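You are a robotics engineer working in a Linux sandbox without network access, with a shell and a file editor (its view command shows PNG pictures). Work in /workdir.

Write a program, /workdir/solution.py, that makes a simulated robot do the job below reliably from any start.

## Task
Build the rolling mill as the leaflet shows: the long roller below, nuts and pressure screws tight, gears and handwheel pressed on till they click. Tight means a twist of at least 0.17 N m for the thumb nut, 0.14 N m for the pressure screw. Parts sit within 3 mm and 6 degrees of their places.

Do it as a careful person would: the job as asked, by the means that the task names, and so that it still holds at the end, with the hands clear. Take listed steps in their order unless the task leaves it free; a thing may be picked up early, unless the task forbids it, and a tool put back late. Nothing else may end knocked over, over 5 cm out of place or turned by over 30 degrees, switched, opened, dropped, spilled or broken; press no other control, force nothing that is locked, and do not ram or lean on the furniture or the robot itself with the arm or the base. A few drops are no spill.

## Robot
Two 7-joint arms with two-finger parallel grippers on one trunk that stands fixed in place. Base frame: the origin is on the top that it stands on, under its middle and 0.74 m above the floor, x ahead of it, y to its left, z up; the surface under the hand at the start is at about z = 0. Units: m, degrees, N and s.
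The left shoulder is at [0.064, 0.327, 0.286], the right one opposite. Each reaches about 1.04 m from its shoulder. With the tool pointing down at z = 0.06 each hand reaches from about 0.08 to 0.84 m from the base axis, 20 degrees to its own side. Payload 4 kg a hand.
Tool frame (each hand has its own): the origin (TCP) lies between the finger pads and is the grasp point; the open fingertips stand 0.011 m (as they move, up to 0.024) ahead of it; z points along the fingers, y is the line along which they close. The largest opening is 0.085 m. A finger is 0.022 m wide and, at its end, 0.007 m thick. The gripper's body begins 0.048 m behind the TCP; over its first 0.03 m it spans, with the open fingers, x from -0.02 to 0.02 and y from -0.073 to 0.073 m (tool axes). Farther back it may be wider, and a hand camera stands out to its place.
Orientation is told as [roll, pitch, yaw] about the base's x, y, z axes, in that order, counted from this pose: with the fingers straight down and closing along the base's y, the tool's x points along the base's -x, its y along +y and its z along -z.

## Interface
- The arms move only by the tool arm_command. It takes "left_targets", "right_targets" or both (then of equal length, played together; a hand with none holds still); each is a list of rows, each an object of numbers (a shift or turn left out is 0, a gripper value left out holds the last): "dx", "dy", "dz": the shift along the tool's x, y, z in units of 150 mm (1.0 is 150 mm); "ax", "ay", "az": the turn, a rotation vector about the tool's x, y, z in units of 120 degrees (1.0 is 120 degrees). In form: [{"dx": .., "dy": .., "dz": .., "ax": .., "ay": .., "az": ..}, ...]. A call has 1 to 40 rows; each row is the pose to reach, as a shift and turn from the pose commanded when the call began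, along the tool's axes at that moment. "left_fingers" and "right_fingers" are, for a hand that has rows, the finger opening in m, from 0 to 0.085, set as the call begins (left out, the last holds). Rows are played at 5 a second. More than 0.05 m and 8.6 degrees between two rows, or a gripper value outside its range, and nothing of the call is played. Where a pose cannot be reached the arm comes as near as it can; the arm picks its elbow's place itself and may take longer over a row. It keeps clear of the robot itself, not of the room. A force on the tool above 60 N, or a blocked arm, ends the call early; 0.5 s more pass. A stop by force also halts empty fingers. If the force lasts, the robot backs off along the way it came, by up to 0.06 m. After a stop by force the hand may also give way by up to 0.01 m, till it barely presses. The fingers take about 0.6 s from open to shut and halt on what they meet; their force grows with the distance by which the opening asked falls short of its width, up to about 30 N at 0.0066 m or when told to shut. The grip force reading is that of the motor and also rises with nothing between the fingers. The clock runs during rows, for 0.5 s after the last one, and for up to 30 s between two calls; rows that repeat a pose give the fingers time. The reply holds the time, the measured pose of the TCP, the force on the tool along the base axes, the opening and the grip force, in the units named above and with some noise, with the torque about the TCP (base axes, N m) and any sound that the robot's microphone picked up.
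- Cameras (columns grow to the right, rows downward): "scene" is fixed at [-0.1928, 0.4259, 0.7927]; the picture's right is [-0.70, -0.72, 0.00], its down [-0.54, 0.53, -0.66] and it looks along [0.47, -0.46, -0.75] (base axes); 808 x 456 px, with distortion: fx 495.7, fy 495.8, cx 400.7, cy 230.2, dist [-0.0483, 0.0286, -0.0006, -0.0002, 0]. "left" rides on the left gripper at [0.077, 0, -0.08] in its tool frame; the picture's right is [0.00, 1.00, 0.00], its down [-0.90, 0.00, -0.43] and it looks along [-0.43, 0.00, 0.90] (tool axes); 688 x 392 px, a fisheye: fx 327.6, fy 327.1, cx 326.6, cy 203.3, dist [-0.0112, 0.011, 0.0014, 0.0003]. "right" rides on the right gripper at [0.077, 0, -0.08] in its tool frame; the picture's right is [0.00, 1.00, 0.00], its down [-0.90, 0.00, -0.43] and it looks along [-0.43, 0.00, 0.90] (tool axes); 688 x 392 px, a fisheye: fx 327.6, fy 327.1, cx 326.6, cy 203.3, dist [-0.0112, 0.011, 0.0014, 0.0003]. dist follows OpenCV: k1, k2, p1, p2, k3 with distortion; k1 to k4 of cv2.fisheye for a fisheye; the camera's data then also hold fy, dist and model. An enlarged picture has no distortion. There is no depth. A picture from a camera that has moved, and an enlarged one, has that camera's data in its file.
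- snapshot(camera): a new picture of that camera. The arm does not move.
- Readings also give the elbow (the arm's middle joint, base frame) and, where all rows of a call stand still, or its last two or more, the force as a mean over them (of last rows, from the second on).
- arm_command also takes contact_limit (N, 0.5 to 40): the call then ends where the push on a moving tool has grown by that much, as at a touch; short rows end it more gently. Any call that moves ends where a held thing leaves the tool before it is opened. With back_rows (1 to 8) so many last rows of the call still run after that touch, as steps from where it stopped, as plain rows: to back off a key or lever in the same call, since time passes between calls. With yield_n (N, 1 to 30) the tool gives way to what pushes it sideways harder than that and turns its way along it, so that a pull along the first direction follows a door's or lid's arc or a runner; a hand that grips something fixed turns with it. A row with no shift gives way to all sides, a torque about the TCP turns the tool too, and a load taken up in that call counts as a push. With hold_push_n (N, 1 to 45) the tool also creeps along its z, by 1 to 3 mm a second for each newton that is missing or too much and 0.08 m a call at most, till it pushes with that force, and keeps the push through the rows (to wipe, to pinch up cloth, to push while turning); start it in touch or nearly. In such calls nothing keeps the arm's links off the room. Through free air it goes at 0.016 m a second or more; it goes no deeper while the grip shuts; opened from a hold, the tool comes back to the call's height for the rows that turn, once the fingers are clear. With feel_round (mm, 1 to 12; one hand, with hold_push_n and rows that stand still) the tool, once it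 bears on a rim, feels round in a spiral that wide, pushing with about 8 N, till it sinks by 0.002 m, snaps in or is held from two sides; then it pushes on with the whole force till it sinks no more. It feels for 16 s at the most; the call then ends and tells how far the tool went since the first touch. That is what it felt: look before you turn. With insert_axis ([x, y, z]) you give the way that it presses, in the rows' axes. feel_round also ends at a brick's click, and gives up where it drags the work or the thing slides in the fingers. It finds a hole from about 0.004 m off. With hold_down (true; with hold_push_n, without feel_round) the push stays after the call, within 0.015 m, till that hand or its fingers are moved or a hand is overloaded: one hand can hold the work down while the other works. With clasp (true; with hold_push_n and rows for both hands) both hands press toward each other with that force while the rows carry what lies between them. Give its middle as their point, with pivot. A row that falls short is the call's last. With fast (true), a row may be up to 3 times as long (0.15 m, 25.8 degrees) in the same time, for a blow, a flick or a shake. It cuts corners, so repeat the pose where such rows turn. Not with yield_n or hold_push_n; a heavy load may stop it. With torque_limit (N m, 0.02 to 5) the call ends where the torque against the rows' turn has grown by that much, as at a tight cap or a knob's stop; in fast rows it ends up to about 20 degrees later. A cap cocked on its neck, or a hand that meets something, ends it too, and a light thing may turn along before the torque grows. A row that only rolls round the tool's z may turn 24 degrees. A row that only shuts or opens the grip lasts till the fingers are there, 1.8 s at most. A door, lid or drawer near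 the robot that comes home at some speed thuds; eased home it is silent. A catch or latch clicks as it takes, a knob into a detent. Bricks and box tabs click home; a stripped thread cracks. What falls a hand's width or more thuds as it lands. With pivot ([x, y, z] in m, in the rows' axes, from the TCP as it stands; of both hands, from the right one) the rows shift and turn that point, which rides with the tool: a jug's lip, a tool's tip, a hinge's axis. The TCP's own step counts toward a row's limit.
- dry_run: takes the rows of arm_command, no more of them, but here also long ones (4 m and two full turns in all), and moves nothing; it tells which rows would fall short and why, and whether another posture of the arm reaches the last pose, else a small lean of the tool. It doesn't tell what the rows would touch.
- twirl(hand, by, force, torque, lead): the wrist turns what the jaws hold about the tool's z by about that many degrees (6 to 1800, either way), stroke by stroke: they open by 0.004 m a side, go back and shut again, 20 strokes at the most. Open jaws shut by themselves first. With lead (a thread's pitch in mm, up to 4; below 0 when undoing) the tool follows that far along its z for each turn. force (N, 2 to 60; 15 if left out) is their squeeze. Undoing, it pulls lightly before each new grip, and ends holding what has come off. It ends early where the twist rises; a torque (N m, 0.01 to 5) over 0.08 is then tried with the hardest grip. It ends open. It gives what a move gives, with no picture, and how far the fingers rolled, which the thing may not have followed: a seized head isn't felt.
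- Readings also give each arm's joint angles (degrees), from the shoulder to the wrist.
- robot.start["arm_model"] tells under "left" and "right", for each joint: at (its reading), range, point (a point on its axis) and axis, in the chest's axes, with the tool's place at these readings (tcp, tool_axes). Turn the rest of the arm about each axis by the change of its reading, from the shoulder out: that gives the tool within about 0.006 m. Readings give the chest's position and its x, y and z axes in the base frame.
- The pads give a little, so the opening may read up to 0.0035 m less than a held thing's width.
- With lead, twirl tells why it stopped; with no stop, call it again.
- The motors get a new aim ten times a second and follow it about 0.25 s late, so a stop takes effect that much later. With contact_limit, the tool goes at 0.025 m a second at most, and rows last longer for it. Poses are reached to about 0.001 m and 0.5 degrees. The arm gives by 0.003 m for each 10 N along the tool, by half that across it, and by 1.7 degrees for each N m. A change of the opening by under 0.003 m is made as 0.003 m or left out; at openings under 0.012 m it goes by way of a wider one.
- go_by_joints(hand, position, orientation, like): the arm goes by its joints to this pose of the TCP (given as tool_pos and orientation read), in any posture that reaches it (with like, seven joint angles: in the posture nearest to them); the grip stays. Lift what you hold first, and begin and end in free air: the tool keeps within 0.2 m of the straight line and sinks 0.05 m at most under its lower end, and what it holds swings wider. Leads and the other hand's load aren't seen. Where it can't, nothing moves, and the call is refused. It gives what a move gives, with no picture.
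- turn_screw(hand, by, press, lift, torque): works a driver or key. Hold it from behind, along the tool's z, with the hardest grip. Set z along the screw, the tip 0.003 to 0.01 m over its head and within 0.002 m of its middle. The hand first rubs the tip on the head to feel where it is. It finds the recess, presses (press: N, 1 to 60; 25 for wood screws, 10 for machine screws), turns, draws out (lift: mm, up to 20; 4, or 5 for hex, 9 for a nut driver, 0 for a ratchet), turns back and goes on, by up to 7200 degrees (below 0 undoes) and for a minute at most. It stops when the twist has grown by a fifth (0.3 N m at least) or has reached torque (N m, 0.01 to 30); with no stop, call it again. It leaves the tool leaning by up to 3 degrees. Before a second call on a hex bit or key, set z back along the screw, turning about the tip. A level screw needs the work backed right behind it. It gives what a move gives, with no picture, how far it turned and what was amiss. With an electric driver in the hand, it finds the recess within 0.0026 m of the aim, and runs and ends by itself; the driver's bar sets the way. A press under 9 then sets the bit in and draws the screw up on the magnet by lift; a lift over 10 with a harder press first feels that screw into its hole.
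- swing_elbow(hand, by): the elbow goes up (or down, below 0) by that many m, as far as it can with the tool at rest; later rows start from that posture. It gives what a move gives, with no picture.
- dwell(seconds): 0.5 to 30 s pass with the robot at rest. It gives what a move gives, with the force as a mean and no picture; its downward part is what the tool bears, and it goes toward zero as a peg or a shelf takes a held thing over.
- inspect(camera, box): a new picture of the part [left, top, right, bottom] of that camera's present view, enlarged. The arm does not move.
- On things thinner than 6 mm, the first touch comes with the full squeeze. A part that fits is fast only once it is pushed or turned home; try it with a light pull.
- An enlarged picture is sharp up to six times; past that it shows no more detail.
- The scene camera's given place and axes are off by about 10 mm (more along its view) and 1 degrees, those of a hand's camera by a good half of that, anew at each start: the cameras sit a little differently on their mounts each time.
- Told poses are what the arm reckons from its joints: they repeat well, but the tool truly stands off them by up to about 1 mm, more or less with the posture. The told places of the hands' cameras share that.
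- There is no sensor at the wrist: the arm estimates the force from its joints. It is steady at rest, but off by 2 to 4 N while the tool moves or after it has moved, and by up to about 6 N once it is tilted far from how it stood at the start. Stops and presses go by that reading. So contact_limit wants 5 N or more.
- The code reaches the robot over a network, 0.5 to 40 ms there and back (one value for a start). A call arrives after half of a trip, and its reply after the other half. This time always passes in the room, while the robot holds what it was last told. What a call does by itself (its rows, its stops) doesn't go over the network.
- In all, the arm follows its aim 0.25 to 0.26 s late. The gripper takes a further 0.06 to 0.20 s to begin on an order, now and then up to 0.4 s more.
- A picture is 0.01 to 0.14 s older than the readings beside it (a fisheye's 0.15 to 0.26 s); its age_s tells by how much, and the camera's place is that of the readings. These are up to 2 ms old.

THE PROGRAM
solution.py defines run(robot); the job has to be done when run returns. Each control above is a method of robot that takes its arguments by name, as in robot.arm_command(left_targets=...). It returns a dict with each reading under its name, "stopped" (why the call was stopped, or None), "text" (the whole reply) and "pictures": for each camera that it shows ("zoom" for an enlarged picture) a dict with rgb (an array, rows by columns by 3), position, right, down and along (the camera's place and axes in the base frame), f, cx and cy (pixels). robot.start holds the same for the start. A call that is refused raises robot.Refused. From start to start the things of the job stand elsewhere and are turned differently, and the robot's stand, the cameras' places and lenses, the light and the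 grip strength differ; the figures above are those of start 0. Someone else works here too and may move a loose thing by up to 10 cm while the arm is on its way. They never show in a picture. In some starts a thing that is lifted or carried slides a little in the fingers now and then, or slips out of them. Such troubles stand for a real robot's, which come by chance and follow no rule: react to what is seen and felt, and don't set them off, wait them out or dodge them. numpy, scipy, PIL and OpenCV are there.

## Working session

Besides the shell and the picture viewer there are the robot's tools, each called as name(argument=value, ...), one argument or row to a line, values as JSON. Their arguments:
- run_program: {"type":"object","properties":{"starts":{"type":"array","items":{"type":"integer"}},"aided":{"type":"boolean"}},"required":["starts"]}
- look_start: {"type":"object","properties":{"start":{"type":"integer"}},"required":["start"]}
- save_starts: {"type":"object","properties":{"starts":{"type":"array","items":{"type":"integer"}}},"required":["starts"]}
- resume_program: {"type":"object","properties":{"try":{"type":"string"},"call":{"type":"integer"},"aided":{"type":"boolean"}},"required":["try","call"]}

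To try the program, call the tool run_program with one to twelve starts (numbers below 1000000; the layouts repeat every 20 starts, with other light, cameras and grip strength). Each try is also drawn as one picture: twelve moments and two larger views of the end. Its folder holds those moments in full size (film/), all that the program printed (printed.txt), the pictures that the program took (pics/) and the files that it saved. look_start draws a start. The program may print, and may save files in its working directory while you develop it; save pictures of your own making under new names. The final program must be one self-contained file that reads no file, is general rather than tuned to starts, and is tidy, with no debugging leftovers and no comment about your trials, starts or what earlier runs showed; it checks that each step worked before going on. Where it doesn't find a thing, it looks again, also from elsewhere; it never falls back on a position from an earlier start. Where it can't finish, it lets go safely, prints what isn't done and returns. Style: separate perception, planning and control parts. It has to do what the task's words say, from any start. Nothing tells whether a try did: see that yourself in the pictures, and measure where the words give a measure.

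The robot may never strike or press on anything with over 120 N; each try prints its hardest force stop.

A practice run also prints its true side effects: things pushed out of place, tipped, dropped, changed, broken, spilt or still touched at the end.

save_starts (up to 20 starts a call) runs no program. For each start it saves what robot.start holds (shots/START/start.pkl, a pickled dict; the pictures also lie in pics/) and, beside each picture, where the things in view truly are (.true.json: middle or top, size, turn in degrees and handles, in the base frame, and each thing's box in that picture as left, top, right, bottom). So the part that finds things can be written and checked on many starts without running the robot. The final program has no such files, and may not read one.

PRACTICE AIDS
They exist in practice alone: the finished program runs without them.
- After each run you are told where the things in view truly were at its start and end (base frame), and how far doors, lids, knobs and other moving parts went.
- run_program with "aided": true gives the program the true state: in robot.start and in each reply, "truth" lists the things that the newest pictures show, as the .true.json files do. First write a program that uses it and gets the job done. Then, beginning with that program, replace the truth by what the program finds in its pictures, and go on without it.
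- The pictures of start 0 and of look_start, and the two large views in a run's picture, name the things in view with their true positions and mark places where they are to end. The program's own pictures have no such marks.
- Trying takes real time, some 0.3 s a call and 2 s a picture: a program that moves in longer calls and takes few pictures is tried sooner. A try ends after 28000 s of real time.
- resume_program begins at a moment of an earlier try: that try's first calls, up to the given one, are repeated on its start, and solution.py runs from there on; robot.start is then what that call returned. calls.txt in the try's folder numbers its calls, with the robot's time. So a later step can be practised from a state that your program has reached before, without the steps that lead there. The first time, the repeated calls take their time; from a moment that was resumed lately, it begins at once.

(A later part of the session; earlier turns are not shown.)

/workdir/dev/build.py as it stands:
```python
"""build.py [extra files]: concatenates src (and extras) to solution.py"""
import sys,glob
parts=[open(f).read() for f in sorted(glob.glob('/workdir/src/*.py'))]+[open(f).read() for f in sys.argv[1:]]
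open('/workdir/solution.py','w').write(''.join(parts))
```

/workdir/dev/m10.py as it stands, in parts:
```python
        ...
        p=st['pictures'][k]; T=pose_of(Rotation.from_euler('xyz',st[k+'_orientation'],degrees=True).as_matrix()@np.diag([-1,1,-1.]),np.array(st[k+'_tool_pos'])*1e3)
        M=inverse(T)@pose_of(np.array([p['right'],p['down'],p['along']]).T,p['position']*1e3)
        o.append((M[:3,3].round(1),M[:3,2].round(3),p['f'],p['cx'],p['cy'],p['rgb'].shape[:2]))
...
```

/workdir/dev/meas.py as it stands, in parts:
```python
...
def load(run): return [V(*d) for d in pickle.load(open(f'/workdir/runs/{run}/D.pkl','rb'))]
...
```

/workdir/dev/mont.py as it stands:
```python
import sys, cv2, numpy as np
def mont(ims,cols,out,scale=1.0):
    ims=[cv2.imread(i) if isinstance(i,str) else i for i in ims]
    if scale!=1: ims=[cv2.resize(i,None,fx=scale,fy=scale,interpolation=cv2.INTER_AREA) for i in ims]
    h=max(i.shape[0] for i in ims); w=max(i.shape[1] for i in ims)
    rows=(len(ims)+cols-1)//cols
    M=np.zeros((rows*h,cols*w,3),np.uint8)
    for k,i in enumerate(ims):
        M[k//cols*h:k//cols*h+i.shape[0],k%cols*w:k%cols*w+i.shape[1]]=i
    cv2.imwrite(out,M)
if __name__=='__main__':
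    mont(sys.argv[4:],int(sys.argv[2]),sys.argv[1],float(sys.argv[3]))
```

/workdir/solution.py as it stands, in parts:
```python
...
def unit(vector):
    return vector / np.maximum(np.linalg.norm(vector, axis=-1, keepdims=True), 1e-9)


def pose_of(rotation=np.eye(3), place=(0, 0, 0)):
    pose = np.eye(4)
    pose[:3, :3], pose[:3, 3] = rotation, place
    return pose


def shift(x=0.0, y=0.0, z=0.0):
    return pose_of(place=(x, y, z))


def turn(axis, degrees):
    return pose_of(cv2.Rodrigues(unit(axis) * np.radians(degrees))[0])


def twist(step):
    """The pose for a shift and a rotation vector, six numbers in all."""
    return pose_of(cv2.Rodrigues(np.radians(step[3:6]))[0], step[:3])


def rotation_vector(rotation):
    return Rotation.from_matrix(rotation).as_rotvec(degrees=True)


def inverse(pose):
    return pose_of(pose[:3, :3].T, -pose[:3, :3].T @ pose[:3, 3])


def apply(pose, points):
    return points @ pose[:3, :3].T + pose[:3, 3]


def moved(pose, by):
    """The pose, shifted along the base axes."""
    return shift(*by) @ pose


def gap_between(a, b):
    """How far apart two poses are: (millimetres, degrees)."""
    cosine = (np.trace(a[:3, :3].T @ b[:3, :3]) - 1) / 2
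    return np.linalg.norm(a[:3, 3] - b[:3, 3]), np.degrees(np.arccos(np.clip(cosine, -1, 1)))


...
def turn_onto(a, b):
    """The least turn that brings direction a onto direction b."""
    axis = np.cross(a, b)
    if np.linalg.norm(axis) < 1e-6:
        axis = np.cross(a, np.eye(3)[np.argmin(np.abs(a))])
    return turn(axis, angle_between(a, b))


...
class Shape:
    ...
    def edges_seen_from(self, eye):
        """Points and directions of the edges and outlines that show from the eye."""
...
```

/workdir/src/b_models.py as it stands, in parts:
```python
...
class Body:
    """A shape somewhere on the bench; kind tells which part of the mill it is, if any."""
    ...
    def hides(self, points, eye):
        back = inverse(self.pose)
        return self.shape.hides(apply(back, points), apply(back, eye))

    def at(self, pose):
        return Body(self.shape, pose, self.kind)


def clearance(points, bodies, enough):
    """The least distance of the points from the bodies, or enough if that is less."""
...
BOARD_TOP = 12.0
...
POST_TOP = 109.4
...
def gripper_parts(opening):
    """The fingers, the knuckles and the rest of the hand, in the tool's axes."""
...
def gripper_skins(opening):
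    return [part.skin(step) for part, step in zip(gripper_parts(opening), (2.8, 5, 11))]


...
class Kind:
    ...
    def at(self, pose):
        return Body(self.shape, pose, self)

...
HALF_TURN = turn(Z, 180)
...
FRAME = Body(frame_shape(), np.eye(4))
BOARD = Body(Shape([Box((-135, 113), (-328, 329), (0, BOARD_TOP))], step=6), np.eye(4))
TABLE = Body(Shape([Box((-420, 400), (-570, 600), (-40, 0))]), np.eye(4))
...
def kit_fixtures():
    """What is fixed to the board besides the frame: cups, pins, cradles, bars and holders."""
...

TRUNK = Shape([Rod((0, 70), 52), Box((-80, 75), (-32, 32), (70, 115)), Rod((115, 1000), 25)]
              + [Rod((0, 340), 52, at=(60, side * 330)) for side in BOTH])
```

```bash
cd /workdir; cat > src/c_perception.py <<'E'


# ======================================================================================
# Perception: fitting known shapes to the edges in a picture
# ======================================================================================

EDGE_BINS = 8


@dataclass
class Calibration:
    """For one arm: its told base axes on the bench, and its true camera in the told one."""
    base: np.ndarray = field(default_factory=lambda: np.eye(4))
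    mount: np.ndarray = field(default_factory=lambda: np.eye(4))


def camera_pose(picture):
    axes = np.transpose([picture[name] for name in ("right", "down", "along")])
    return pose_of(Rotation.from_matrix(axes).as_matrix(), 1000 * np.asarray(picture["position"]))


class View:
    """An enlarged picture from a hand's camera."""

    def __init__(self, picture, calibration, told_tool, opening):
        self.rgb, self.calibration, self.told_tool, self.opening = picture["rgb"], calibration, told_tool, opening
        self.told = camera_pose(picture)
        self.focal, self.centre = picture["f"], np.array([picture["cx"], picture["cy"]])
        self.blurred = {}

    @property
    def pose(self):
        return self.calibration.base @ self.told @ self.calibration.mount

    @property
    def eye(self):
        return self.pose[:3, 3]

    def project(self, points):
        local = apply(inverse(self.pose), points)
        return local[..., :2] / np.maximum(local[..., 2:], 1) * self.focal + self.centre

    def shows(self, points, others=()):
        """Which points lie in the picture with neither the gripper nor the others before them."""
        pixels = self.project(points)
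        seen = np.all((pixels > 4) & (pixels < np.array(self.rgb.shape[1::-1]) - 5), axis=1)
        tool = self.calibration.base @ self.told_tool
        for body in [Body(part, tool) for part in gripper_parts(round(self.opening))[:2]] + list(others):
            seen[seen] = ~body.hides(points[seen], self.eye)
        return seen

    def pixel_size(self, point):
        return np.linalg.norm(point - self.eye) / self.focal

    def shades(self, points, blur):
        """The logarithm of the colour at a grid of points, blurred over so many millimetres."""
        sigma = 2 ** (round(2 * np.log2(max(blur / self.pixel_size(points.mean(axis=(0, 1))), 0.7))) / 2)
        if sigma not in self.blurred:
            self.blurred[sigma] = cv2.GaussianBlur(np.log(self.rgb.astype(np.float32) + 25), (0, 0), sigma)
        pixels = self.project(points).astype(np.float32)
        return cv2.remap(self.blurred[sigma], pixels, None, cv2.INTER_LINEAR, borderMode=cv2.BORDER_REPLICATE)

    def facing(self, point):
        """The plane through the point that stands square to the line of sight."""
        return pose_of((turn_onto(self.pose[:3, 2], point - self.eye) @ self.pose)[:3, :3], point)


class Outline:
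    """The edges of a body that a view should show, as samples in the body's own axes."""

    def __init__(self, view, body, others):
        points, directions = body.shape.edges_seen_from(apply(inverse(body.pose), view.eye))
        seen = view.shows(apply(body.pose, points), others)
        self.view, self.points, self.directions = view, points[seen], directions[seen]
        self.share = seen.mean() if len(seen) else 0.0

    def placed(self, pose):
        return apply(pose, self.points), self.directions @ pose[:3, :3].T

    def match(self, pose, reach):
        """For each sample: its place, a direction across it, how far off that way the picture
        has an edge, and how clear that edge is."""
        points, directions = self.placed(pose)
        across = unit(np.cross(points - self.view.eye, directions))
        step = max(0.15, reach / 7, 1.2 * self.view.pixel_size(pose[:3, 3]))
        count = int(np.ceil(reach / step))
        offsets = step * np.arange(-count - 2, count + 3)
        grid = points[:, None] + offsets[:, None] * across[:, None]
        profile = sum(self.view.shades(grid + along * directions[:, None], 0.8 * step)
                      for along in (-0.6, -0.3, 0, 0.3, 0.6)) / 5
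        slope = np.linalg.norm(profile[:, 2:] - profile[:, :-2], axis=2)
        before, here, after = slope[:, :-2], slope[:, 1:-1], slope[:, 2:]
        peaks = np.minimum(here, 0.4) * (here >= before) * (here > after) * np.exp(-(offsets[2:-2] / reach) ** 2)
        best = np.arange(len(points)), peaks.argmax(axis=1)
        bend = np.minimum(before[best] - 2 * here[best] + after[best], -1e-6)
        found = offsets[2:-2][best[1]] + step * np.clip((before[best] - after[best]) / (2 * bend), -0.5, 0.5)
        return points, across, found, np.clip((here[best] - 0.04) / 0.12, 0, 1) * (peaks[best] > 0)


def outlines(views, body, others):
    return [outline for outline in (Outline(view, body, others) for view in views) if len(outline.points) > 5]


def leverage(points, across, frame):
    """How far each point moves across its edge for a small shift and turn of the frame."""
    moments = np.radians(np.cross(points - frame[:3, 3], across))
    return np.hstack([across @ frame[:3, :3], moments @ frame[:3, :3]])


def robust_step(levers, found, clarity, so_far, slack, reach):
    """The step that best explains the offsets found, given how far each unknown may stray."""
    step, prior = np.zeros(len(slack)), 1 / np.asarray(slack, float) ** 2
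    for width in (1.0, 0.6, 0.4, 0.3, 0.3):
        weights = 4 * clarity / (1 + ((found - levers @ step) / (width * reach)) ** 2) ** 2
        step = np.linalg.solve((levers.T * weights) @ levers + np.diag(prior),
                               (levers.T * weights) @ found - prior * so_far)
    return step


def fit_body(body, views, others, slack, reaches, axes=np.eye(3)):
    """The body, moved so that its edges fall on those in the views. The slack tells how far it
    may be off along and about the given axes; the reaches narrow the search step by step."""
    frame, total, fitted, seen = pose_of(axes, body.place), np.zeros(6), body, None
    for reach in reaches:
        if seen is None or max(gap_between(seen, fitted.pose)) > 3:
            seen, edges = fitted.pose, outlines(views, fitted, others)
        if not edges:
            break
        matches = [edge.match(fitted.pose, reach) for edge in edges]
        points, across, found, clarity = map(np.concatenate, zip(*matches))
        total += robust_step(leverage(points, across, pose_of(axes, fitted.place)), found, clarity, total, slack, reach)
        fitted = body.at(frame @ twist(total) @ inverse(frame) @ body.pose)
    return fitted


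def agreement(body, views, others):
    """The share of the body's edges in sight that the views bear out, from 0 to 1."""
    scores = []
    for edge in outlines(views, body, others):
        tolerance = max(0.4, 1.2 * edge.view.pixel_size(body.place))
        _, _, found, clarity = edge.match(body.pose, 2.5 * tolerance)
        scores.append(clarity * np.exp(-(found / tolerance) ** 2 / 2))
    return np.concatenate(scores).mean() if scores else 0.0


def plane_grid(plane, cell, half):
    ticks = cell * np.arange(-half, half + 1)
    return apply(plane, np.stack([*np.meshgrid(ticks, ticks), np.zeros((len(ticks), len(ticks)))], axis=-1))


def pattern_of(points, directions, eye, cell):
    """Edge samples as cast from the eye on the plane z = 0: rows of (bin, row, column)."""
    here, there = (eye[:2] + (p[:, :2] - eye[:2]) * eye[2] / (eye[2] - p[:, 2:])
                   for p in (points, points + 0.1 * directions))
    bins = np.arctan2(*(there - here).T[::-1]) / np.pi * EDGE_BINS
    return np.stack([np.round(bins) % EDGE_BINS, *np.round(here / cell).T[::-1]], axis=1).astype(np.int16)


class EdgeMap:
    """How clearly a view shows edges of each direction, on a grid in some plane."""

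    def __init__(self, view, plane, cell, half):
        self.view, self.plane, self.cell, self.half = view, plane, cell, half
        shades = view.shades(plane_grid(plane, cell, half), cell / 2)
        right, down = cv2.Sobel(shades, -1, 1, 0) / 4, cv2.Sobel(shades, -1, 0, 1) / 4
        layers = []
        for angle in np.arange(EDGE_BINS) * np.pi / EDGE_BINS:
            sine, cosine = np.float32(np.sin(angle)), np.float32(np.cos(angle))
            across, along = down * cosine - right * sine, right * cosine + down * sine
            strength = np.linalg.norm(across, axis=2) - 1.2 * np.linalg.norm(along, axis=2)
            layers.append(cv2.GaussianBlur(np.clip((strength - 0.03) / 0.25, 0, 1), (0, 0), 0.8))
        self.layers = (255 * np.array(layers)).astype(np.uint8)

    def pattern(self, points, directions):
        back = inverse(self.plane)
        return pattern_of(apply(back, points), directions @ back[:3, :3].T, apply(back, self.view.eye), self.cell)

    def search(self, patterns, reach):
        """For each pattern its best score, and the shift in the plane at which it has that."""
        span = int(reach / self.cell)
        margin = max(0, int(np.abs(patterns[..., 1:]).max()) + span - self.half)
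        layers = np.pad(self.layers, ((0, 0), (margin, margin), (margin, margin)))
        windows = np.lib.stride_tricks.sliding_window_view(layers, (2 * span + 1,) * 2, axis=(1, 2))
        corner = self.half + margin - span
        scores, places = [], []
        for some in np.array_split(patterns, 1 + patterns[..., 0].size * (2 * span + 1) ** 2 // 20_000_000):
            sums = windows[some[..., 0], some[..., 1] + corner, some[..., 2] + corner].sum(axis=1, dtype=np.int32)
            sums = sums.reshape(len(some), (2 * span + 1) ** 2)
            scores.append(sums.max(axis=1) / (255 * patterns.shape[1]))
            places.append(sums.argmax(axis=1))
        rows, columns = np.divmod(np.concatenate(places), 2 * span + 1)
        shifts = self.cell * np.stack([columns - span, rows - span], axis=1) @ self.plane[:3, :2].T
        return np.concatenate(scores), shifts


def rough_shift(view, body, others, reach, cell=1.0):
    """The shift square to the line of sight that lays the body best on the view's edges."""
    edges = Outline(view, body, others)
    if len(edges.points) < 10:
        return np.zeros(3)
    points, directions = edges.placed(body.pose)
    middle = points.mean(axis=0)
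    half = int((np.linalg.norm(points - middle, axis=1).max() + reach) / cell) + 2
    edge_map = EdgeMap(view, view.facing(middle), cell, half)
    return edge_map.search(edge_map.pattern(points, directions)[None], reach)[1][0]


def find_bench(view):
    """The bench's pose in the view's present axes, from the outlines of board and frame, and
    how well they match."""
    sight = view.pose[:3, :3] @ np.r_[(np.array(view.rgb.shape[1::-1]) / 2 - view.centre) / view.focal, 1]
    middle = view.eye + sight * (BOARD_TOP - view.eye[2]) / sight[2]
    edge_map = EdgeMap(view, shift(*middle), 4.0, 170)
    samples = np.concatenate([BOARD.shape.creases, FRAME.shape.creases])
    samples = samples[np.abs(samples[:, 0, 2] - BOARD_TOP - 1.5) < 1.6]
    poses = [shift(*middle[:2]) @ turn(Z, yaw) for yaw in np.arange(-30, 31, 1.5)]
    patterns = [edge_map.pattern(apply(pose, samples[:, 0]), samples[:, 1] @ pose[:3, :3].T) for pose in poses]
    scores, shifts = edge_map.search(np.array(patterns), 220)
    best = scores.argmax()
    return moved(poses[best], shifts[best]), scores[best]


def calibrate(calibration, views):
    """Fits an arm's base and its camera's mount to views of the mill's frame from all sides."""
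    base, mount, total = calibration.base, calibration.mount, np.zeros(12)
    slack = np.array([10, 10, 1, 0.1, 0.1, 1.5, 6, 6, 10, 0.8, 0.8, 0.8])

    def improve(matches, reach):
        levers = np.concatenate([np.hstack([leverage(points, across, FRAME.pose), -leverage(points, across, view.pose)])
                                 for view, points, across, _, _ in matches])
        found, clarity = (np.concatenate([match[k] for match in matches]) for k in (3, 4))
        total[:] += robust_step(levers, found, clarity, total, slack, reach)
        calibration.base, calibration.mount = inverse(twist(total[:6])) @ base, mount @ twist(total[6:])

    for reach in (25, 8):
        matches = []
        for view in views:
            across = view.facing(POST_TOP / 2 * Z)[:3, :2].T
            matches.append((view, np.tile(POST_TOP / 2 * Z, (2, 1)), across,
                            across @ rough_shift(view, FRAME, [], reach), np.ones(2)))
        improve(matches, reach)
    edges = outlines(views, FRAME, [])
    for reach in (3, 2, 1.5, 1, 1, 0.7, 0.7):
        improve([(edge.view, *edge.match(FRAME.pose, reach)) for edge in edges], reach)
    return agreement(FRAME, views, [])
E
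cat > src/e_planning.py <<'E'


# ======================================================================================
# Planning: what the arms reach, and ways that touch nothing
# ======================================================================================

CAMERA_PLACE = np.array([77.0, 0, -81])
CLEAR_SIGHT = np.array([-0.225, 0, 0.974])
STRAIGHT_DOWN = turn(Y, 180)
HUB = np.array([-20.0, 0, 260])


class Arm:
    """The kinematics of one arm that holds its elbow up."""

    def __init__(self, start, side):
        model = start["arm_model"][side]
        points, axes = 1000 * np.array(model["point"] + [model["tcp"]]), np.array(model["axis"], float)
        for k in reversed(range(7)):
            back = shift(*points[k]) @ turn(axes[k], -model["at"][k]) @ shift(*-points[k])
            points[k + 1:], axes[k + 1:] = apply(back, points[k + 1:]), axes[k + 1:] @ back[:3, :3].T
        points += 1000 * np.array(start["chest position"])
        self.side, self.calibration = side, Calibration()
        self.signs = np.sign(axes[:, 1] + axes[:, 2])
        self.shoulder = np.r_[points[0, :2], points[1, 2]]
        self.upper, self.fore, self.last = np.diff(points[[1, 3, 5, 7], 2])

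    def angles(self, tools):
        """The joints' angles for tool poses on the bench, all counted about +z or +y."""
        tools = inverse(self.calibration.base) @ np.asarray(tools)
        x, y, z = (tools[:, :3, 3] - self.last * tools[:, :3, 2] - self.shoulder).T
        cosine = (x * x + y * y + z * z - self.upper ** 2 - self.fore ** 2) / (2 * self.upper * self.fore)
        heading, bend = np.arctan2(y, x), np.arccos(np.clip(cosine, -1, 1))
        lean = np.arctan2(np.hypot(x, y), z) - np.arctan2(self.fore * np.sin(bend), self.upper + self.fore * cosine)
        forearms = Rotation.from_euler("ZY", np.c_[heading, lean + bend]).inv().as_matrix()
        wrist = forearms @ tools[:, :3, :3] @ HALF_TURN[:3, :3]
        return np.degrees(np.c_[heading, lean, 0 * lean, bend, np.arctan2(wrist[:, 1, 2], wrist[:, 0, 2]),
                                np.arccos(np.clip(wrist[:, 2, 2], -1, 1)), np.arctan2(wrist[:, 2, 1], -wrist[:, 2, 0])])

    def strain(self, tools):
        """How awkward each pose is for the arm; infinite where it is out of reach."""
        turn_1, lean, _, bend, roll, nod, spin = np.abs(self.angles(tools)).T
        excess = np.array([(turn_1 - 110) / 40, (lean - 100) / 15, (bend - 122) / 16, (35 - bend) / 20,
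                           (roll - 80) / 70, (28 - nod) / 18, (nod - 100) / 12, (spin - 135) / 32])
        return np.where(excess.max(axis=0) < 1, 3 * np.sum(np.maximum(excess, 0) ** 2, axis=0), np.inf)

    def spine(self, tool):
        """Points on the middle line of the arm, from the upper arm to the wrist."""
        heading, lean = np.radians(self.angles([tool])[0, :2])
        upper = self.upper * np.r_[np.sin(lean) * np.array([np.cos(heading), np.sin(heading)]), np.cos(lean)]
        joints = apply(self.calibration.base, self.shoulder + np.outer((0.5, 1), upper))
        return np.concatenate([joints, np.linspace(joints[1], tool[:3, 3] - self.last * tool[:3, 2], 5)[1:]])

    def parked(self):
        """A pose high up and out of the other arm's way, in the told axes, with its joint angles."""
        angles = np.array([0, 0, 0, 85, 0, 25, 0])
        elbow = shift(*self.shoulder) @ shift(z=self.upper) @ turn(Y, angles[3])
        return elbow @ shift(z=self.fore) @ turn(Y, angles[5]) @ shift(z=self.last) @ HALF_TURN, angles

    def surroundings(self):
        return [Body(TRUNK, self.calibration.base), TABLE] + ROOM


def hand_clearance(arm, tool, opening, bodies, enough):
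    """How near the gripper comes to the bodies, or the arm to its surroundings."""
    around = arm.surroundings()
    least = min(enough, clearance(arm.spine(tool), around, 55 + enough) - 55)
    for skin, margin in zip(gripper_skins(round(opening)), (0, 1, 4)):
        points = apply(tool, skin)
        least = min(least, clearance(points, bodies + around[1:], least + margin) - margin,
                    clearance(points, around[:1], least + 12) - 12)
    return least


def sweep(start, end, step, long_way=False):
    """Poses from just after the start to the end: a straight line, an even tilt and an even spin."""
    tilting = turn_onto(start[:3, 2], end[:3, 2])
    tilt, left = rotation_vector(tilting[:3, :3]), inverse(tilting @ start) @ end
    spin = np.degrees(np.arctan2(left[1, 0], left[0, 0]))
    spin -= long_way * np.copysign(360, spin)
    count = int(max(gap_between(start, end)[0] / step, np.hypot(np.linalg.norm(tilt), spin) / 7)) + 1
    return [pose_of((twist(np.r_[0, 0, 0, share * tilt]) @ start @ turn(Z, share * spin))[:3, :3],
                    start[:3, 3] + share * (end[:3, 3] - start[:3, 3])) for share in np.arange(1, count + 1) / count]


def lowest_route(arm, start, goal, opening, bodies, load=None):
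    """Poses that take the tool up, across and down, as low as there is room; load is a body
    in the tool's axes. None if there is no way."""
    def room(tool, enough):
        least = hand_clearance(arm, tool, opening, bodies, enough)
        if load is None:
            return least
        return clearance(apply(tool @ load.pose, load.shape.skin(4)), bodies + arm.surroundings(), least)

    def raised(tool, height):
        return moved(tool, max(0, height - tool[2, 3]) * Z)

    def poses(legs, step):
        return [pose for a, b, long_way in legs for pose in sweep(a, b, step, long_way)]

    def reachable(tools):
        jumps = np.abs(np.diff(arm.angles([start] + tools), axis=0))
        return jumps.max() < 40 and np.isfinite(arm.strain(tools[2:-1] + [goal])).all()

    near_start, near_goal = room(start, 15) - 1, room(goal, 15) - 1
    for by_hub, height in itertools.product((False, True), (0, 70, 100, 140, 180, 220, 260, 320)):
        if by_hub and height < 200:
            continue
        stops = [raised(start, height), raised(goal, height)]
        for long_way in (False, True):
            legs = [(start, stops[0], False), (*stops, long_way), (stops[1], goal, False)]
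            if by_hub:
                across = sweep(*stops, 1000, long_way)
                hub = pose_of(across[len(across) // 2][:3, :3], np.r_[HUB[:2], height])
                legs[1:2] = [(stops[0], hub, False), (hub, stops[1], False)]
            tools = poses(legs, 15)
            if not reachable(tools):
                continue
            wanted = [min(14, near_start + 0.2 * gap_between(tool, start)[0],
                          near_goal + 0.2 * gap_between(tool, goal)[0]) for tool in tools]
            order = np.argsort(np.arange(len(tools)) % 4, kind="stable")
            if all(room(tools[k], max(wanted[k], 1)) >= wanted[k] for k in order):
                return [pose for leg in legs if max(gap_between(*leg[:2])) > 0.01
                        for pose in poses([leg], 35) + [leg[1]]] or [goal]
    return None


def viewpoint(target, distance, heading, slant=0.0):
    """The tool's pose from which the camera sees the target past the fingers, looking along
    the heading and slanted from straight down by so much."""
    rotation = (turn(Z, heading) @ turn(Y, -slant) @ STRAIGHT_DOWN @ turn_onto(CLEAR_SIGHT, Z))[:3, :3]
    return pose_of(rotation, target - rotation @ (CAMERA_PLACE + distance * CLEAR_SIGHT))
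E
sed -i 's/^TRUNK = Shape/ROOM = room_bodies()\nTRUNK = Shape/' src/b_models.py
cat > src/g_control.py <<'E'


# ======================================================================================
# Control: one hand
# ======================================================================================

WIDE_OPEN = 85.0
DRIFTED_ELBOW = 12.0


class Trouble(Exception):
    """A step did not go as planned."""


class Link:
    """The robot, with its newest readings and whatever it has heard."""

    def __init__(self, robot):
        self.robot, self.readings = robot, dict(robot.start)

    def call(self, control, **arguments):
        try:
            reply = getattr(self.robot, control)(**arguments)
        except self.robot.Refused as refusal:
            raise Trouble(f"{control} was refused: {refusal}") from refusal
        self.readings.update(reply)
        return reply


class Hand:
    """Moves one hand in the bench's axes and takes its pictures."""

    def __init__(self, link, side):
        self.link, self.side, self.arm = link, side, Arm(link.robot.start, side)
        self.calibration, self.lens = self.arm.calibration, link.robot.start["pictures"][side]
        self.camera = inverse(self.told_pose) @ camera_pose(self.lens)
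        self.is_parked = False

    def reading(self, name):
        return np.asarray(self.link.readings[f"{self.side}_{name}"], float)

    @property
    def told_pose(self):
        rotation = Rotation.from_euler("xyz", self.reading("orientation"), degrees=True).as_matrix()
        return pose_of(rotation @ STRAIGHT_DOWN[:3, :3], 1000 * self.reading("tool_pos"))

    @property
    def pose(self):
        return self.calibration.base @ self.told_pose

    @property
    def opening(self):
        return 1000 * float(self.reading("opening"))

    def follow(self, poses, opening=None, **options):
        """Plays the poses as rows; false if the call ended early."""
        origin = self.pose
        if opening is not None:
            options[f"{self.side}_fingers"] = float(np.clip(opening, 0, WIDE_OPEN)) / 1000
        while poses:
            rows = []
            for pose in poses[:40]:
                if rows and gap_between(origin, pose)[1] > 170:
                    break
                step = inverse(origin) @ pose
                numbers = np.r_[step[:3, 3] / 150, rotation_vector(step[:3, :3]) / 120]
                rows.append(dict(zip(("dx", "dy", "dz", "ax", "ay", "az"), numbers.tolist())))
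            if self.link.call("arm_command", **{f"{self.side}_targets": rows}, **options)["stopped"]:
                return False
            origin, poses = poses[len(rows) - 1], poses[len(rows):]
        return True

    def slide(self, goal, step=30, **options):
        return self.follow(sweep(self.pose, goal, step) + [goal], **options)

    def settle(self, goal, within=0.15):
        for _ in range(3):
            if max(gap_between(self.pose, goal)) < within:
                return
            self.slide(goal, 10)

    def set_opening(self, opening):
        self.follow([self.pose] * 4, opening)

    def go_by_joints(self, told_pose, angles):
        orientation = Rotation.from_matrix(told_pose[:3, :3] @ STRAIGHT_DOWN[:3, :3]).as_euler("xyz", degrees=True)
        self.link.call("go_by_joints", hand=self.side, position=(told_pose[:3, 3] / 1000).tolist(),
                       orientation=orientation.tolist(), like=(angles * self.arm.signs).tolist())
        if gap_between(self.told_pose, told_pose)[0] > 15:
            raise Trouble(f"the {self.side} arm was stopped on its way")

    def park(self):
        self.go_by_joints(*self.arm.parked())
        self.is_parked = True

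    def come_out(self, pose):
        self.is_parked = False
        self.go_by_joints(inverse(self.calibration.base) @ pose, self.arm.angles([pose])[0])

    def raise_elbow(self):
        if abs(self.reading("joint angles")[2]) > DRIFTED_ELBOW:
            self.link.call("swing_elbow", hand=self.side, by=0.2)

    def pixel_of(self, point):
        """Where the point lies in the camera's plain fisheye picture."""
        x, y, z = apply(inverse(self.pose @ self.camera @ self.calibration.mount), point)
        angle = np.arctan2(np.hypot(x, y), z)
        bent = angle * np.polyval([*self.lens["dist"][::-1], 1], angle ** 2)
        return np.array([self.lens["cx"], self.lens["cy"]]) + self.lens["f"] * bent * unit(np.array([x, y]))

    def look(self, point, radius):
        """A view of what lies within the radius of the point."""
        distance = np.linalg.norm(point - apply(self.pose, CAMERA_PLACE))
        size = np.array(self.lens["rgb"].shape[1::-1])
        half = np.clip(self.lens["f"] * np.arctan(radius / distance), 45, 260)
        middle = np.clip(self.pixel_of(point), 20, size - 20)
        box = np.r_[np.maximum(middle - half, 0), np.minimum(middle + half, size)]
        picture = self.link.call("inspect", camera=self.side, box=box.astype(int).tolist())["pictures"]["zoom"]
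        return View(picture, self.calibration, self.told_pose, self.opening)
E
cat > dev/x1.py <<'E'


def run(robot):
    import pickle, time
    np.set_printoptions(precision=2, suppress=True, linewidth=170)
    link = Link(robot); L, R = Hand(link, 'left'), Hand(link, 'right'); D = []
    def shot(h, name, p, r):
        v = h.look(np.array(p, float), r); v.blurred = {}
        D.append((name, h.side, dict(rgb=cv2.imencode('.png', v.rgb)[1], f=v.focal, c=v.centre, told=v.told, tool=v.told_tool, opening=v.opening))); return v
    def go(h, goal, bodies):
        t = time.time(); route = lowest_route(h.arm, h.pose, goal, 85, bodies)
        if route is None: print('no route', goal[:3, 3]); return False
        ok = h.follow(route + [goal]); 
        print(h.side, 'rows', len(route), 'err', np.round(gap_between(h.pose, goal), 2), 'q', h.reading('joint angles'), 'dq', np.abs(h.reading('joint angles') - h.arm.angles([goal])[0] * h.arm.signs).max().round(), ok, link.readings['time_s'])
        h.raise_elbow()
        return ok
    R.park(); print(link.readings['time_s'], R.reading('joint angles'))
    L.come_out(viewpoint(np.array([300., 0, 0]), 500, 0)); L.follow([L.pose] * 2)
    v = shot(L, 'bench', (300, 0, 0), 520); pose, score = find_bench(v); print('bench', pose[:3, 3], rotation_vector(pose[:3, :3]), score)
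    L.calibration.base = inverse(pose); R.calibration.base = inverse(pose)
    bodies = [FRAME, BOARD] + kit_fixtures()
    for h, headings in ((L, (0, 90, 180, 270)), (R, (0, -90, -180, -270))):
        if h is R:
            L.park(); R.come_out(viewpoint(np.array([0, 0, 55.]), 300, 0))
        views = []
        for heading, distance, slant in zip(headings + headings[::-1], (250, 330, 250, 330, 240, 330, 240, 330), (5, 0, 0, 0, 35, 25, 35, 35)):
            goal = viewpoint(np.array([0, 0, 55.]), distance, heading, slant)
            print(heading, slant, h.arm.strain([goal]), hand_clearance(h.arm, goal, 85, bodies, 50))
            if np.isfinite(h.arm.strain([goal])[0]) and hand_clearance(h.arm, goal, 85, bodies, 50) > 15 and go(h, goal, bodies):
                views.append(shot(h, 'cal', (0, 0, 55), 105))
        t = time.time(); s = calibrate(h.calibration, views); c = h.calibration
        print('cal', h.side, s, inverse(c.base)[:3, 3], rotation_vector(c.base[:3, :3]), c.mount[:3, 3], rotation_vector(c.mount[:3, :3]), time.time() - t)
        sign = 1 if h is L else -1
        for y in (-70, -290):
            for x in (20, -150):
                p = np.array([x, sign * y, 0.]) if False else np.array([x, sign * y, 0.])
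        for x, y in ((20, -80), (20, -290), (-150, -290), (-150, -80)):
            p = np.array([x, sign * y, 0.])
            options = [viewpoint(p, 330, heading, slant) for slant in (0, 12, 24) for heading in (0, 180)]
            for goal in options:
                if np.isfinite(h.arm.strain([goal])[0]) and hand_clearance(h.arm, goal, 85, bodies, 50) > 15 and go(h, goal, bodies):
                    shot(h, 'tile', p, 140); break
        go(h, viewpoint(np.array([0, 0, 55.]), 300, 0), bodies)
    pickle.dump((D, {h.side: (h.calibration.base, h.calibration.mount) for h in (L, R)}), open('D.pkl', 'wb'))
E
python dev/build.py dev/x1.py; python - <<'E'
import pickle
from solution import *
np.set_printoptions(precision=1,suppress=True)
s=pickle.load(open('shots/0/start.pkl','rb'))
for side in('left','right'):
    a=Arm(s,side); print(a.signs,a.shoulder,a.upper,a.fore,a.last); p,q=a.parked(); print(p[:3,3],a.angles([p]))
    g=viewpoint(np.array([300.,0,0]),500,0); print(g,a.angles([g]),a.strain([g]))
E
```

```text
[-1.  1.  1.  1.  1.  1.  1.] [ 60.  329.9 285.9] 420.8210272632498 314.3416330369213 309.5000920845432
[664.  329.9 628.3] [[ 0. -0. -0. 85.  0. 25. -0.]]
[[ -1.    0.   -0.2 356.8]
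 [  0.    1.    0.    0. ]
 [  0.2   0.   -1.  403.6]
 [  0.    0.    0.    1. ]] [[-42.   25.5   0.   57.3  -9.  106.7 136.1]] [1.]
[ 1.  1. -1.  1. -1.  1. -1.] [  60.  -330.1  285.9] 420.82919293069233 314.37833634432843 309.5054518716487
[ 664.  -330.1  628.3] [[ 0. -0. -0. 85.  0. 25. -0.]]
[[ -1.    0.   -0.2 356.8]
 [  0.    1.    0.    0. ]
 [  0.2   0.   -1.  403.6]
 [  0.    0.    0.    1. ]] [[  42.    25.5    0.    57.3    9.1  106.8 -136.1]] [1.]
```

run_program(
  starts=[0],
)

```text
start 0: the program ran to its end; ended at 125 s after 68 calls; force stops 0; side effects: none; picture: runs/009_start0/film.png
truly, at the start (base frame, m): short bearing block middle [0.128, 0.174, 0.007], turned -6.0 degrees; tall bearing block middle [0.231, 0.079, 0.027], turned 124.0 degrees; short bearing block middle [0.23, 0.222, 0.019], turned -90.0 degrees; short bearing block middle [0.312, 0.274, 0.019], turned 59.0 degrees; tall bearing block middle [0.353, 0.054, 0.027], turned -171.0 degrees; short bearing block middle [0.292, 0.222, 0.019], turned -90.0 degrees; long roller middle [0.38, 0.158, 0.027], turned 180.0 degrees; short roller middle [0.4, -0.254, 0.027], turned 180.0 degrees; top bridge middle [0.323, -0.248, 0.027], turned -90.0 degrees; brass gear middle [0.245, -0.224, 0.027], turned 180.0 degrees; black gear middle [0.245, -0.279, 0.027], turned 180.0 degrees; handwheel middle [0.245, -0.34, 0.05], turned 180.0 degrees; thumb nut middle [0.165, -0.1, 0.008], turned -178.0 degrees; pressure screw middle [0.121, -0.241, 0.011], turned -139.0 degrees; thumb nut middle [0.242, 0.147, 0.02], turned -123.0 degrees; pressure screw middle [0.198, 0.021, 0.021], turned -154.0 degrees
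truly, at the end (base frame, m): short bearing block middle [0.128, 0.174, 0.007], turned -6.0 degrees; tall bearing block middle [0.231, 0.079, 0.027], turned 124.0 degrees; short bearing block middle [0.23, 0.222, 0.019], turned -90.0 degrees; short bearing block middle [0.312, 0.274, 0.019], turned 59.0 degrees; tall bearing block middle [0.353, 0.054, 0.027], turned -171.0 degrees; short bearing block middle [0.292, 0.222, 0.019], turned -90.0 degrees; long roller middle [0.38, 0.158, 0.027], turned 180.0 degrees; short roller middle [0.4, -0.254, 0.027], turned 180.0 degrees; top bridge middle [0.323, -0.248, 0.027], turned -90.0 degrees; brass gear middle [0.245, -0.224, 0.027], turned 180.0 degrees; black gear middle [0.245, -0.279, 0.027], turned 180.0 degrees; handwheel middle [0.245, -0.34, 0.05], turned 180.0 degrees; thumb nut middle [0.165, -0.1, 0.008], turned -178.0 degrees; pressure screw middle [0.121, -0.241, 0.011], turned -139.0 degrees; thumb nut middle [0.242, 0.147, 0.02], turned -123.0 degrees; pressure screw middle [0.198, 0.021, 0.021], turned -154.0 degrees
1.   20.7  28.6 104.4   2.6  51.6 -66. ] dq 29.0 True 22.6
270 0 [0.86] 50
left rows 14 err [0.83 0.37] q [  82.2   41.9   46.5   58.7  -19.9   98.6 -133.3] dq 46.0 True 27.1
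270 35 [0.] 50
left rows 6 err [0.84 0.19] q [  62.2   15.3   27.1  115.6  -36.8   43.  -101.2] dq 27.0 True 30.7
180 25 [0.] 50
left rows 15 err [0.9  0.31] q [ 51.2  32.5  11.4  66.6 -13.8  90.9 -39.9] dq 11.0 True 35.4
90 35 [0.] 50
left rows 14 err [0.51 0.34] q [60.8 44.4 -4.6 63.1 12.2 92.5 23.5] dq 5.0 True 39.0
0 35 [0.] 33.5385450689989
left rows 15 err [0.98 0.23] q [ 59.3  15.7 -27.1  99.9  31.7  67.8  81.8] dq 27.0 True 42.9
cal left 0.7363325649666724 [324.85 -47.64   0.42] [-0.19 -0.07  0.09] [-3.26 -1.97  3.53] [-0.06  0.3   0.21] 0.7997174263000488
left rows 7 err [0.38 0.42] q [ 37.7  49.1 -27.2  50.2   9.1  91.4 122.4] dq 27.0 True 46.7
left rows 6 err [0.54 0.27] q [ 49.1  34.3 -22.7  77.    0.7  76.  111.2] dq 23.0 True 49.8
left rows 6 err [0.35 0.05] q [ 41.7  34.9  -4.3  68.2  -6.6  86.4 135.6] dq 4.0 True 53.2
0 5 [0.22] 50
right rows 3 err [0.7  0.39] q [ 35.8  24.9  -3.4  93.5  -4.2  68.3 142.7] dq 3.0 True 70.1
-90 0 [0.] 50
right rows 14 err [0.37 0.1 ] q [ 39.4   1.9   9.8 109.8 -13.1  62.4  65.9] dq 10.0 True 73.7
-180 0 [0.] 50
right rows 14 err [0.99 0.1 ] q [ 66.5   8.8   3.8 118.8  15.   47.3 -72.4] dq 4.0 True 77.3
-270 0 [0.48] 50
right rows 14 err [1.   0.23] q [  68.7   25.7   19.    78.9   -0.1   86.6 -140.7] dq 19.0 True 81.0
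-270 35 [0.02] 50
right rows 6 err [0.87 0.49] q [ 35.9   8.2  11.2 123.4 -31.5  43.4 -92.9] dq 11.0 True 84.1
-180 25 [0.] 50
right rows 15 err [0.98 0.1 ] q [ 35.4  23.4  -1.5  81.2  -6.6  85.1 -35.7] dq 2.0 True 87.9
-90 35 [0.] 50
right rows 15 err [0.84 0.26] q [ 46.8  34.8 -19.2  83.9  20.3  83.9  19.6] dq 19.0 True 91.7
0 35 [0.] 50
right rows 14 err [0.77 0.37] q [ 51.5   1.7 -25.6 115.   25.2  60.8  90.9] dq 26.0 True 96.7
cal right 0.5335214048791748 [324.77 -47.29  -1.35] [-0.14 -0.36  0.19] [-3.89 -2.8   8.3 ] [-0.19 -0.13 -0.1 ] 0.7872486114501953
right rows 7 err [0.42 0.18] q [ 30.5  38.1 -20.   70.    2.4  82.7 132.1] dq 20.0 True 100.5
right rows 28 err [0.4  0.11] q [ 94.2  47.7  47.7  59.5 -22.8  77.7 -56.3] dq 48.0 True 109.0
right rows 27 err [0.71 0.25] q [ 56.8  49.9 -26.9  48.6   7.   88.1 104. ] dq 27.0 True 117.4
right rows 7 err [0.91 0.17] q [ 44.2  22.8 -16.4  94.7  -5.5  70.  122.2] dq 16.0 True 120.9
right rows 6 err [1.18 0.17] q [ 26.7  27.3 -13.3  82.7  -2.4  80.8 141.3] dq 13.0 True 123.7
```

```bash
cd /workdir; head -12 runs/009_start0/printed.txt; grep -n -i "swing" runs/009_start0/calls.txt | head -5; sed -n 1,14p runs/009_start0/calls.txt | cut -c1-200; python dev/mont.py /tmp/a.png 5 0.45 $(ls runs/009_start0/pics/*zoom.png | head -15)
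```

```text
7.6 [ 2.3 -0.1  2.4 85.2  0.1 24.8  0.2]
bench [326.61 -48.88   0.  ] [0. 0. 0.] 0.6543657241902285
0 5 [0.] 50
left rows 7 err [1.41 0.45] q [ 45.3  32.9  -2.6  79.7  -5.1  73.1 134.3] dq 3.0 True 15.4
90 0 [0.] 50
left rows 14 err [0.38 0.35] q [ 53.2   9.6  11.6 101.  -12.9  61.2  53.4] dq 12.0 True 19.0
180 0 [0.] 50
left rows 14 err [1.01 0.09] q [ 91.   20.7  28.6 104.4   2.6  51.6 -66. ] dq 29.0 True 22.6
270 0 [0.86] 50
left rows 14 err [0.83 0.37] q [  82.2   41.9   46.5   58.7  -19.9   98.6 -133.3] dq 46.0 True 27.1
270 35 [0.] 50
left rows 6 err [0.84 0.19] q [  62.2   15.3   27.1  115.6  -36.8   43.  -101.2] dq 27.0 True 30.7
10:10 23.5 s swing_elbow
13:13 28.6 s swing_elbow
16:16 31.6 s swing_elbow
23:23 43.7 s swing_elbow
26:26 47.8 s swing_elbow
1 7.6 s go_by_joints
2 12.1 s go_by_joints
3 13.0 s arm_command
4 13.0 s inspect
5 15.4 s arm_command
6 15.4 s inspect
7 19.0 s arm_command
8 19.1 s inspect
9 22.6 s arm_command
10 23.5 s swing_elbow
11 23.5 s inspect
12 27.1 s arm_command
13 28.6 s swing_elbow
14 28.6 s inspect
```

View /tmp/a.png

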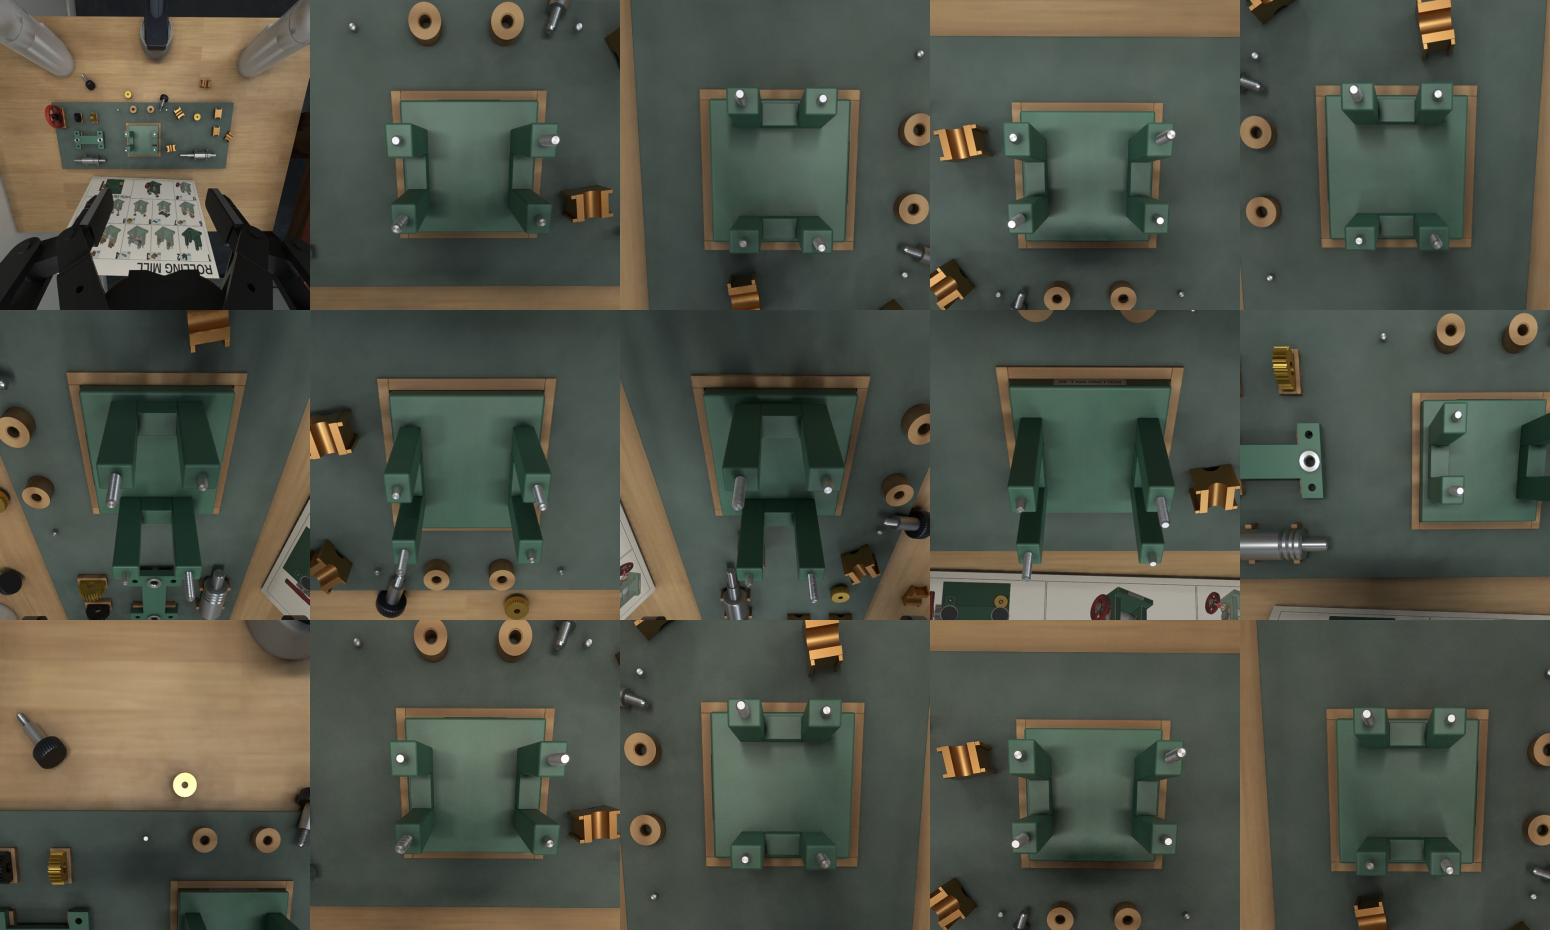

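```bash
cd /workdir; cat > dev/x2.py <<'E'


def run(robot):
    np.set_printoptions(precision=1, suppress=True, linewidth=170)
    link = Link(robot); L, R = Hand(link, 'left'), Hand(link, 'right')
    def P(x, y, z, yaw): return shift(x, y, z) @ turn(Z, yaw) @ STRAIGHT_DOWN
    def show(tag, goal): print(tag, link.readings['time_s'], L.reading('joint angles'), L.reading('elbow') * 1000, np.round(gap_between(L.pose, goal), 2))
    R.park()
    g = P(300, 0, 220, 0); L.come_out(g); show('out', g)
    L.follow([L.pose] * 20); show('hold', g)
    L.follow([moved(g, (0, 0, 3 * (k % 2))) for k in range(20)]); show('jiggle', g)
    L.slide(P(300, 0, 160, 0)); L.slide(g); show('down up', g)
    g = P(300, 0, 220, 140); L.slide(g); show('spin', g)
    L.follow([L.pose] * 10); show('hold', g)
    link.call('swing_elbow', hand='left', by=0.2); show('swing', g); print(link.readings['text'][:150])
    link.call('swing_elbow', hand='left', by=0.2); show('swing', g)
    L.come_out(g); show('joints', g)
    g0 = g; g = P(300, 0, 220, 280); L.follow([g0 @ turn(Z, -20 * k) for k in range(1, 8)] + [g]); show('roll', g)
    L.come_out(g); show('joints', g)
    g = P(300, 0, 220, 0); L.come_out(g); show('joints spin', g)
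    g = P(300, -200, 220, 0); L.come_out(g); show('joints 200', g)
    g = P(300, -200, 200, 0); L.come_out(g); show('joints 20', g)
    L.follow([L.pose] * 1); show('hold', g)
    L.follow([L.pose] * 1); show('hold', g)
    for k in range(3): L.slide(g); show('settle', g)
    g = P(300, 0, 220, 130); L.come_out(g); show('joints', g)
    g = P(300, -300, 220, 130); L.slide(g); show('rows y', g)
    g = P(130, -100, 220, 130); L.slide(g); show('rows x', g)
    g = P(400, 300, 220, 130); L.slide(g); show('rows xy', g)
    for k in range(3): L.slide(g); show('settle', g)
E
python dev/build.py dev/x2.py
```

```text
(no output)
```

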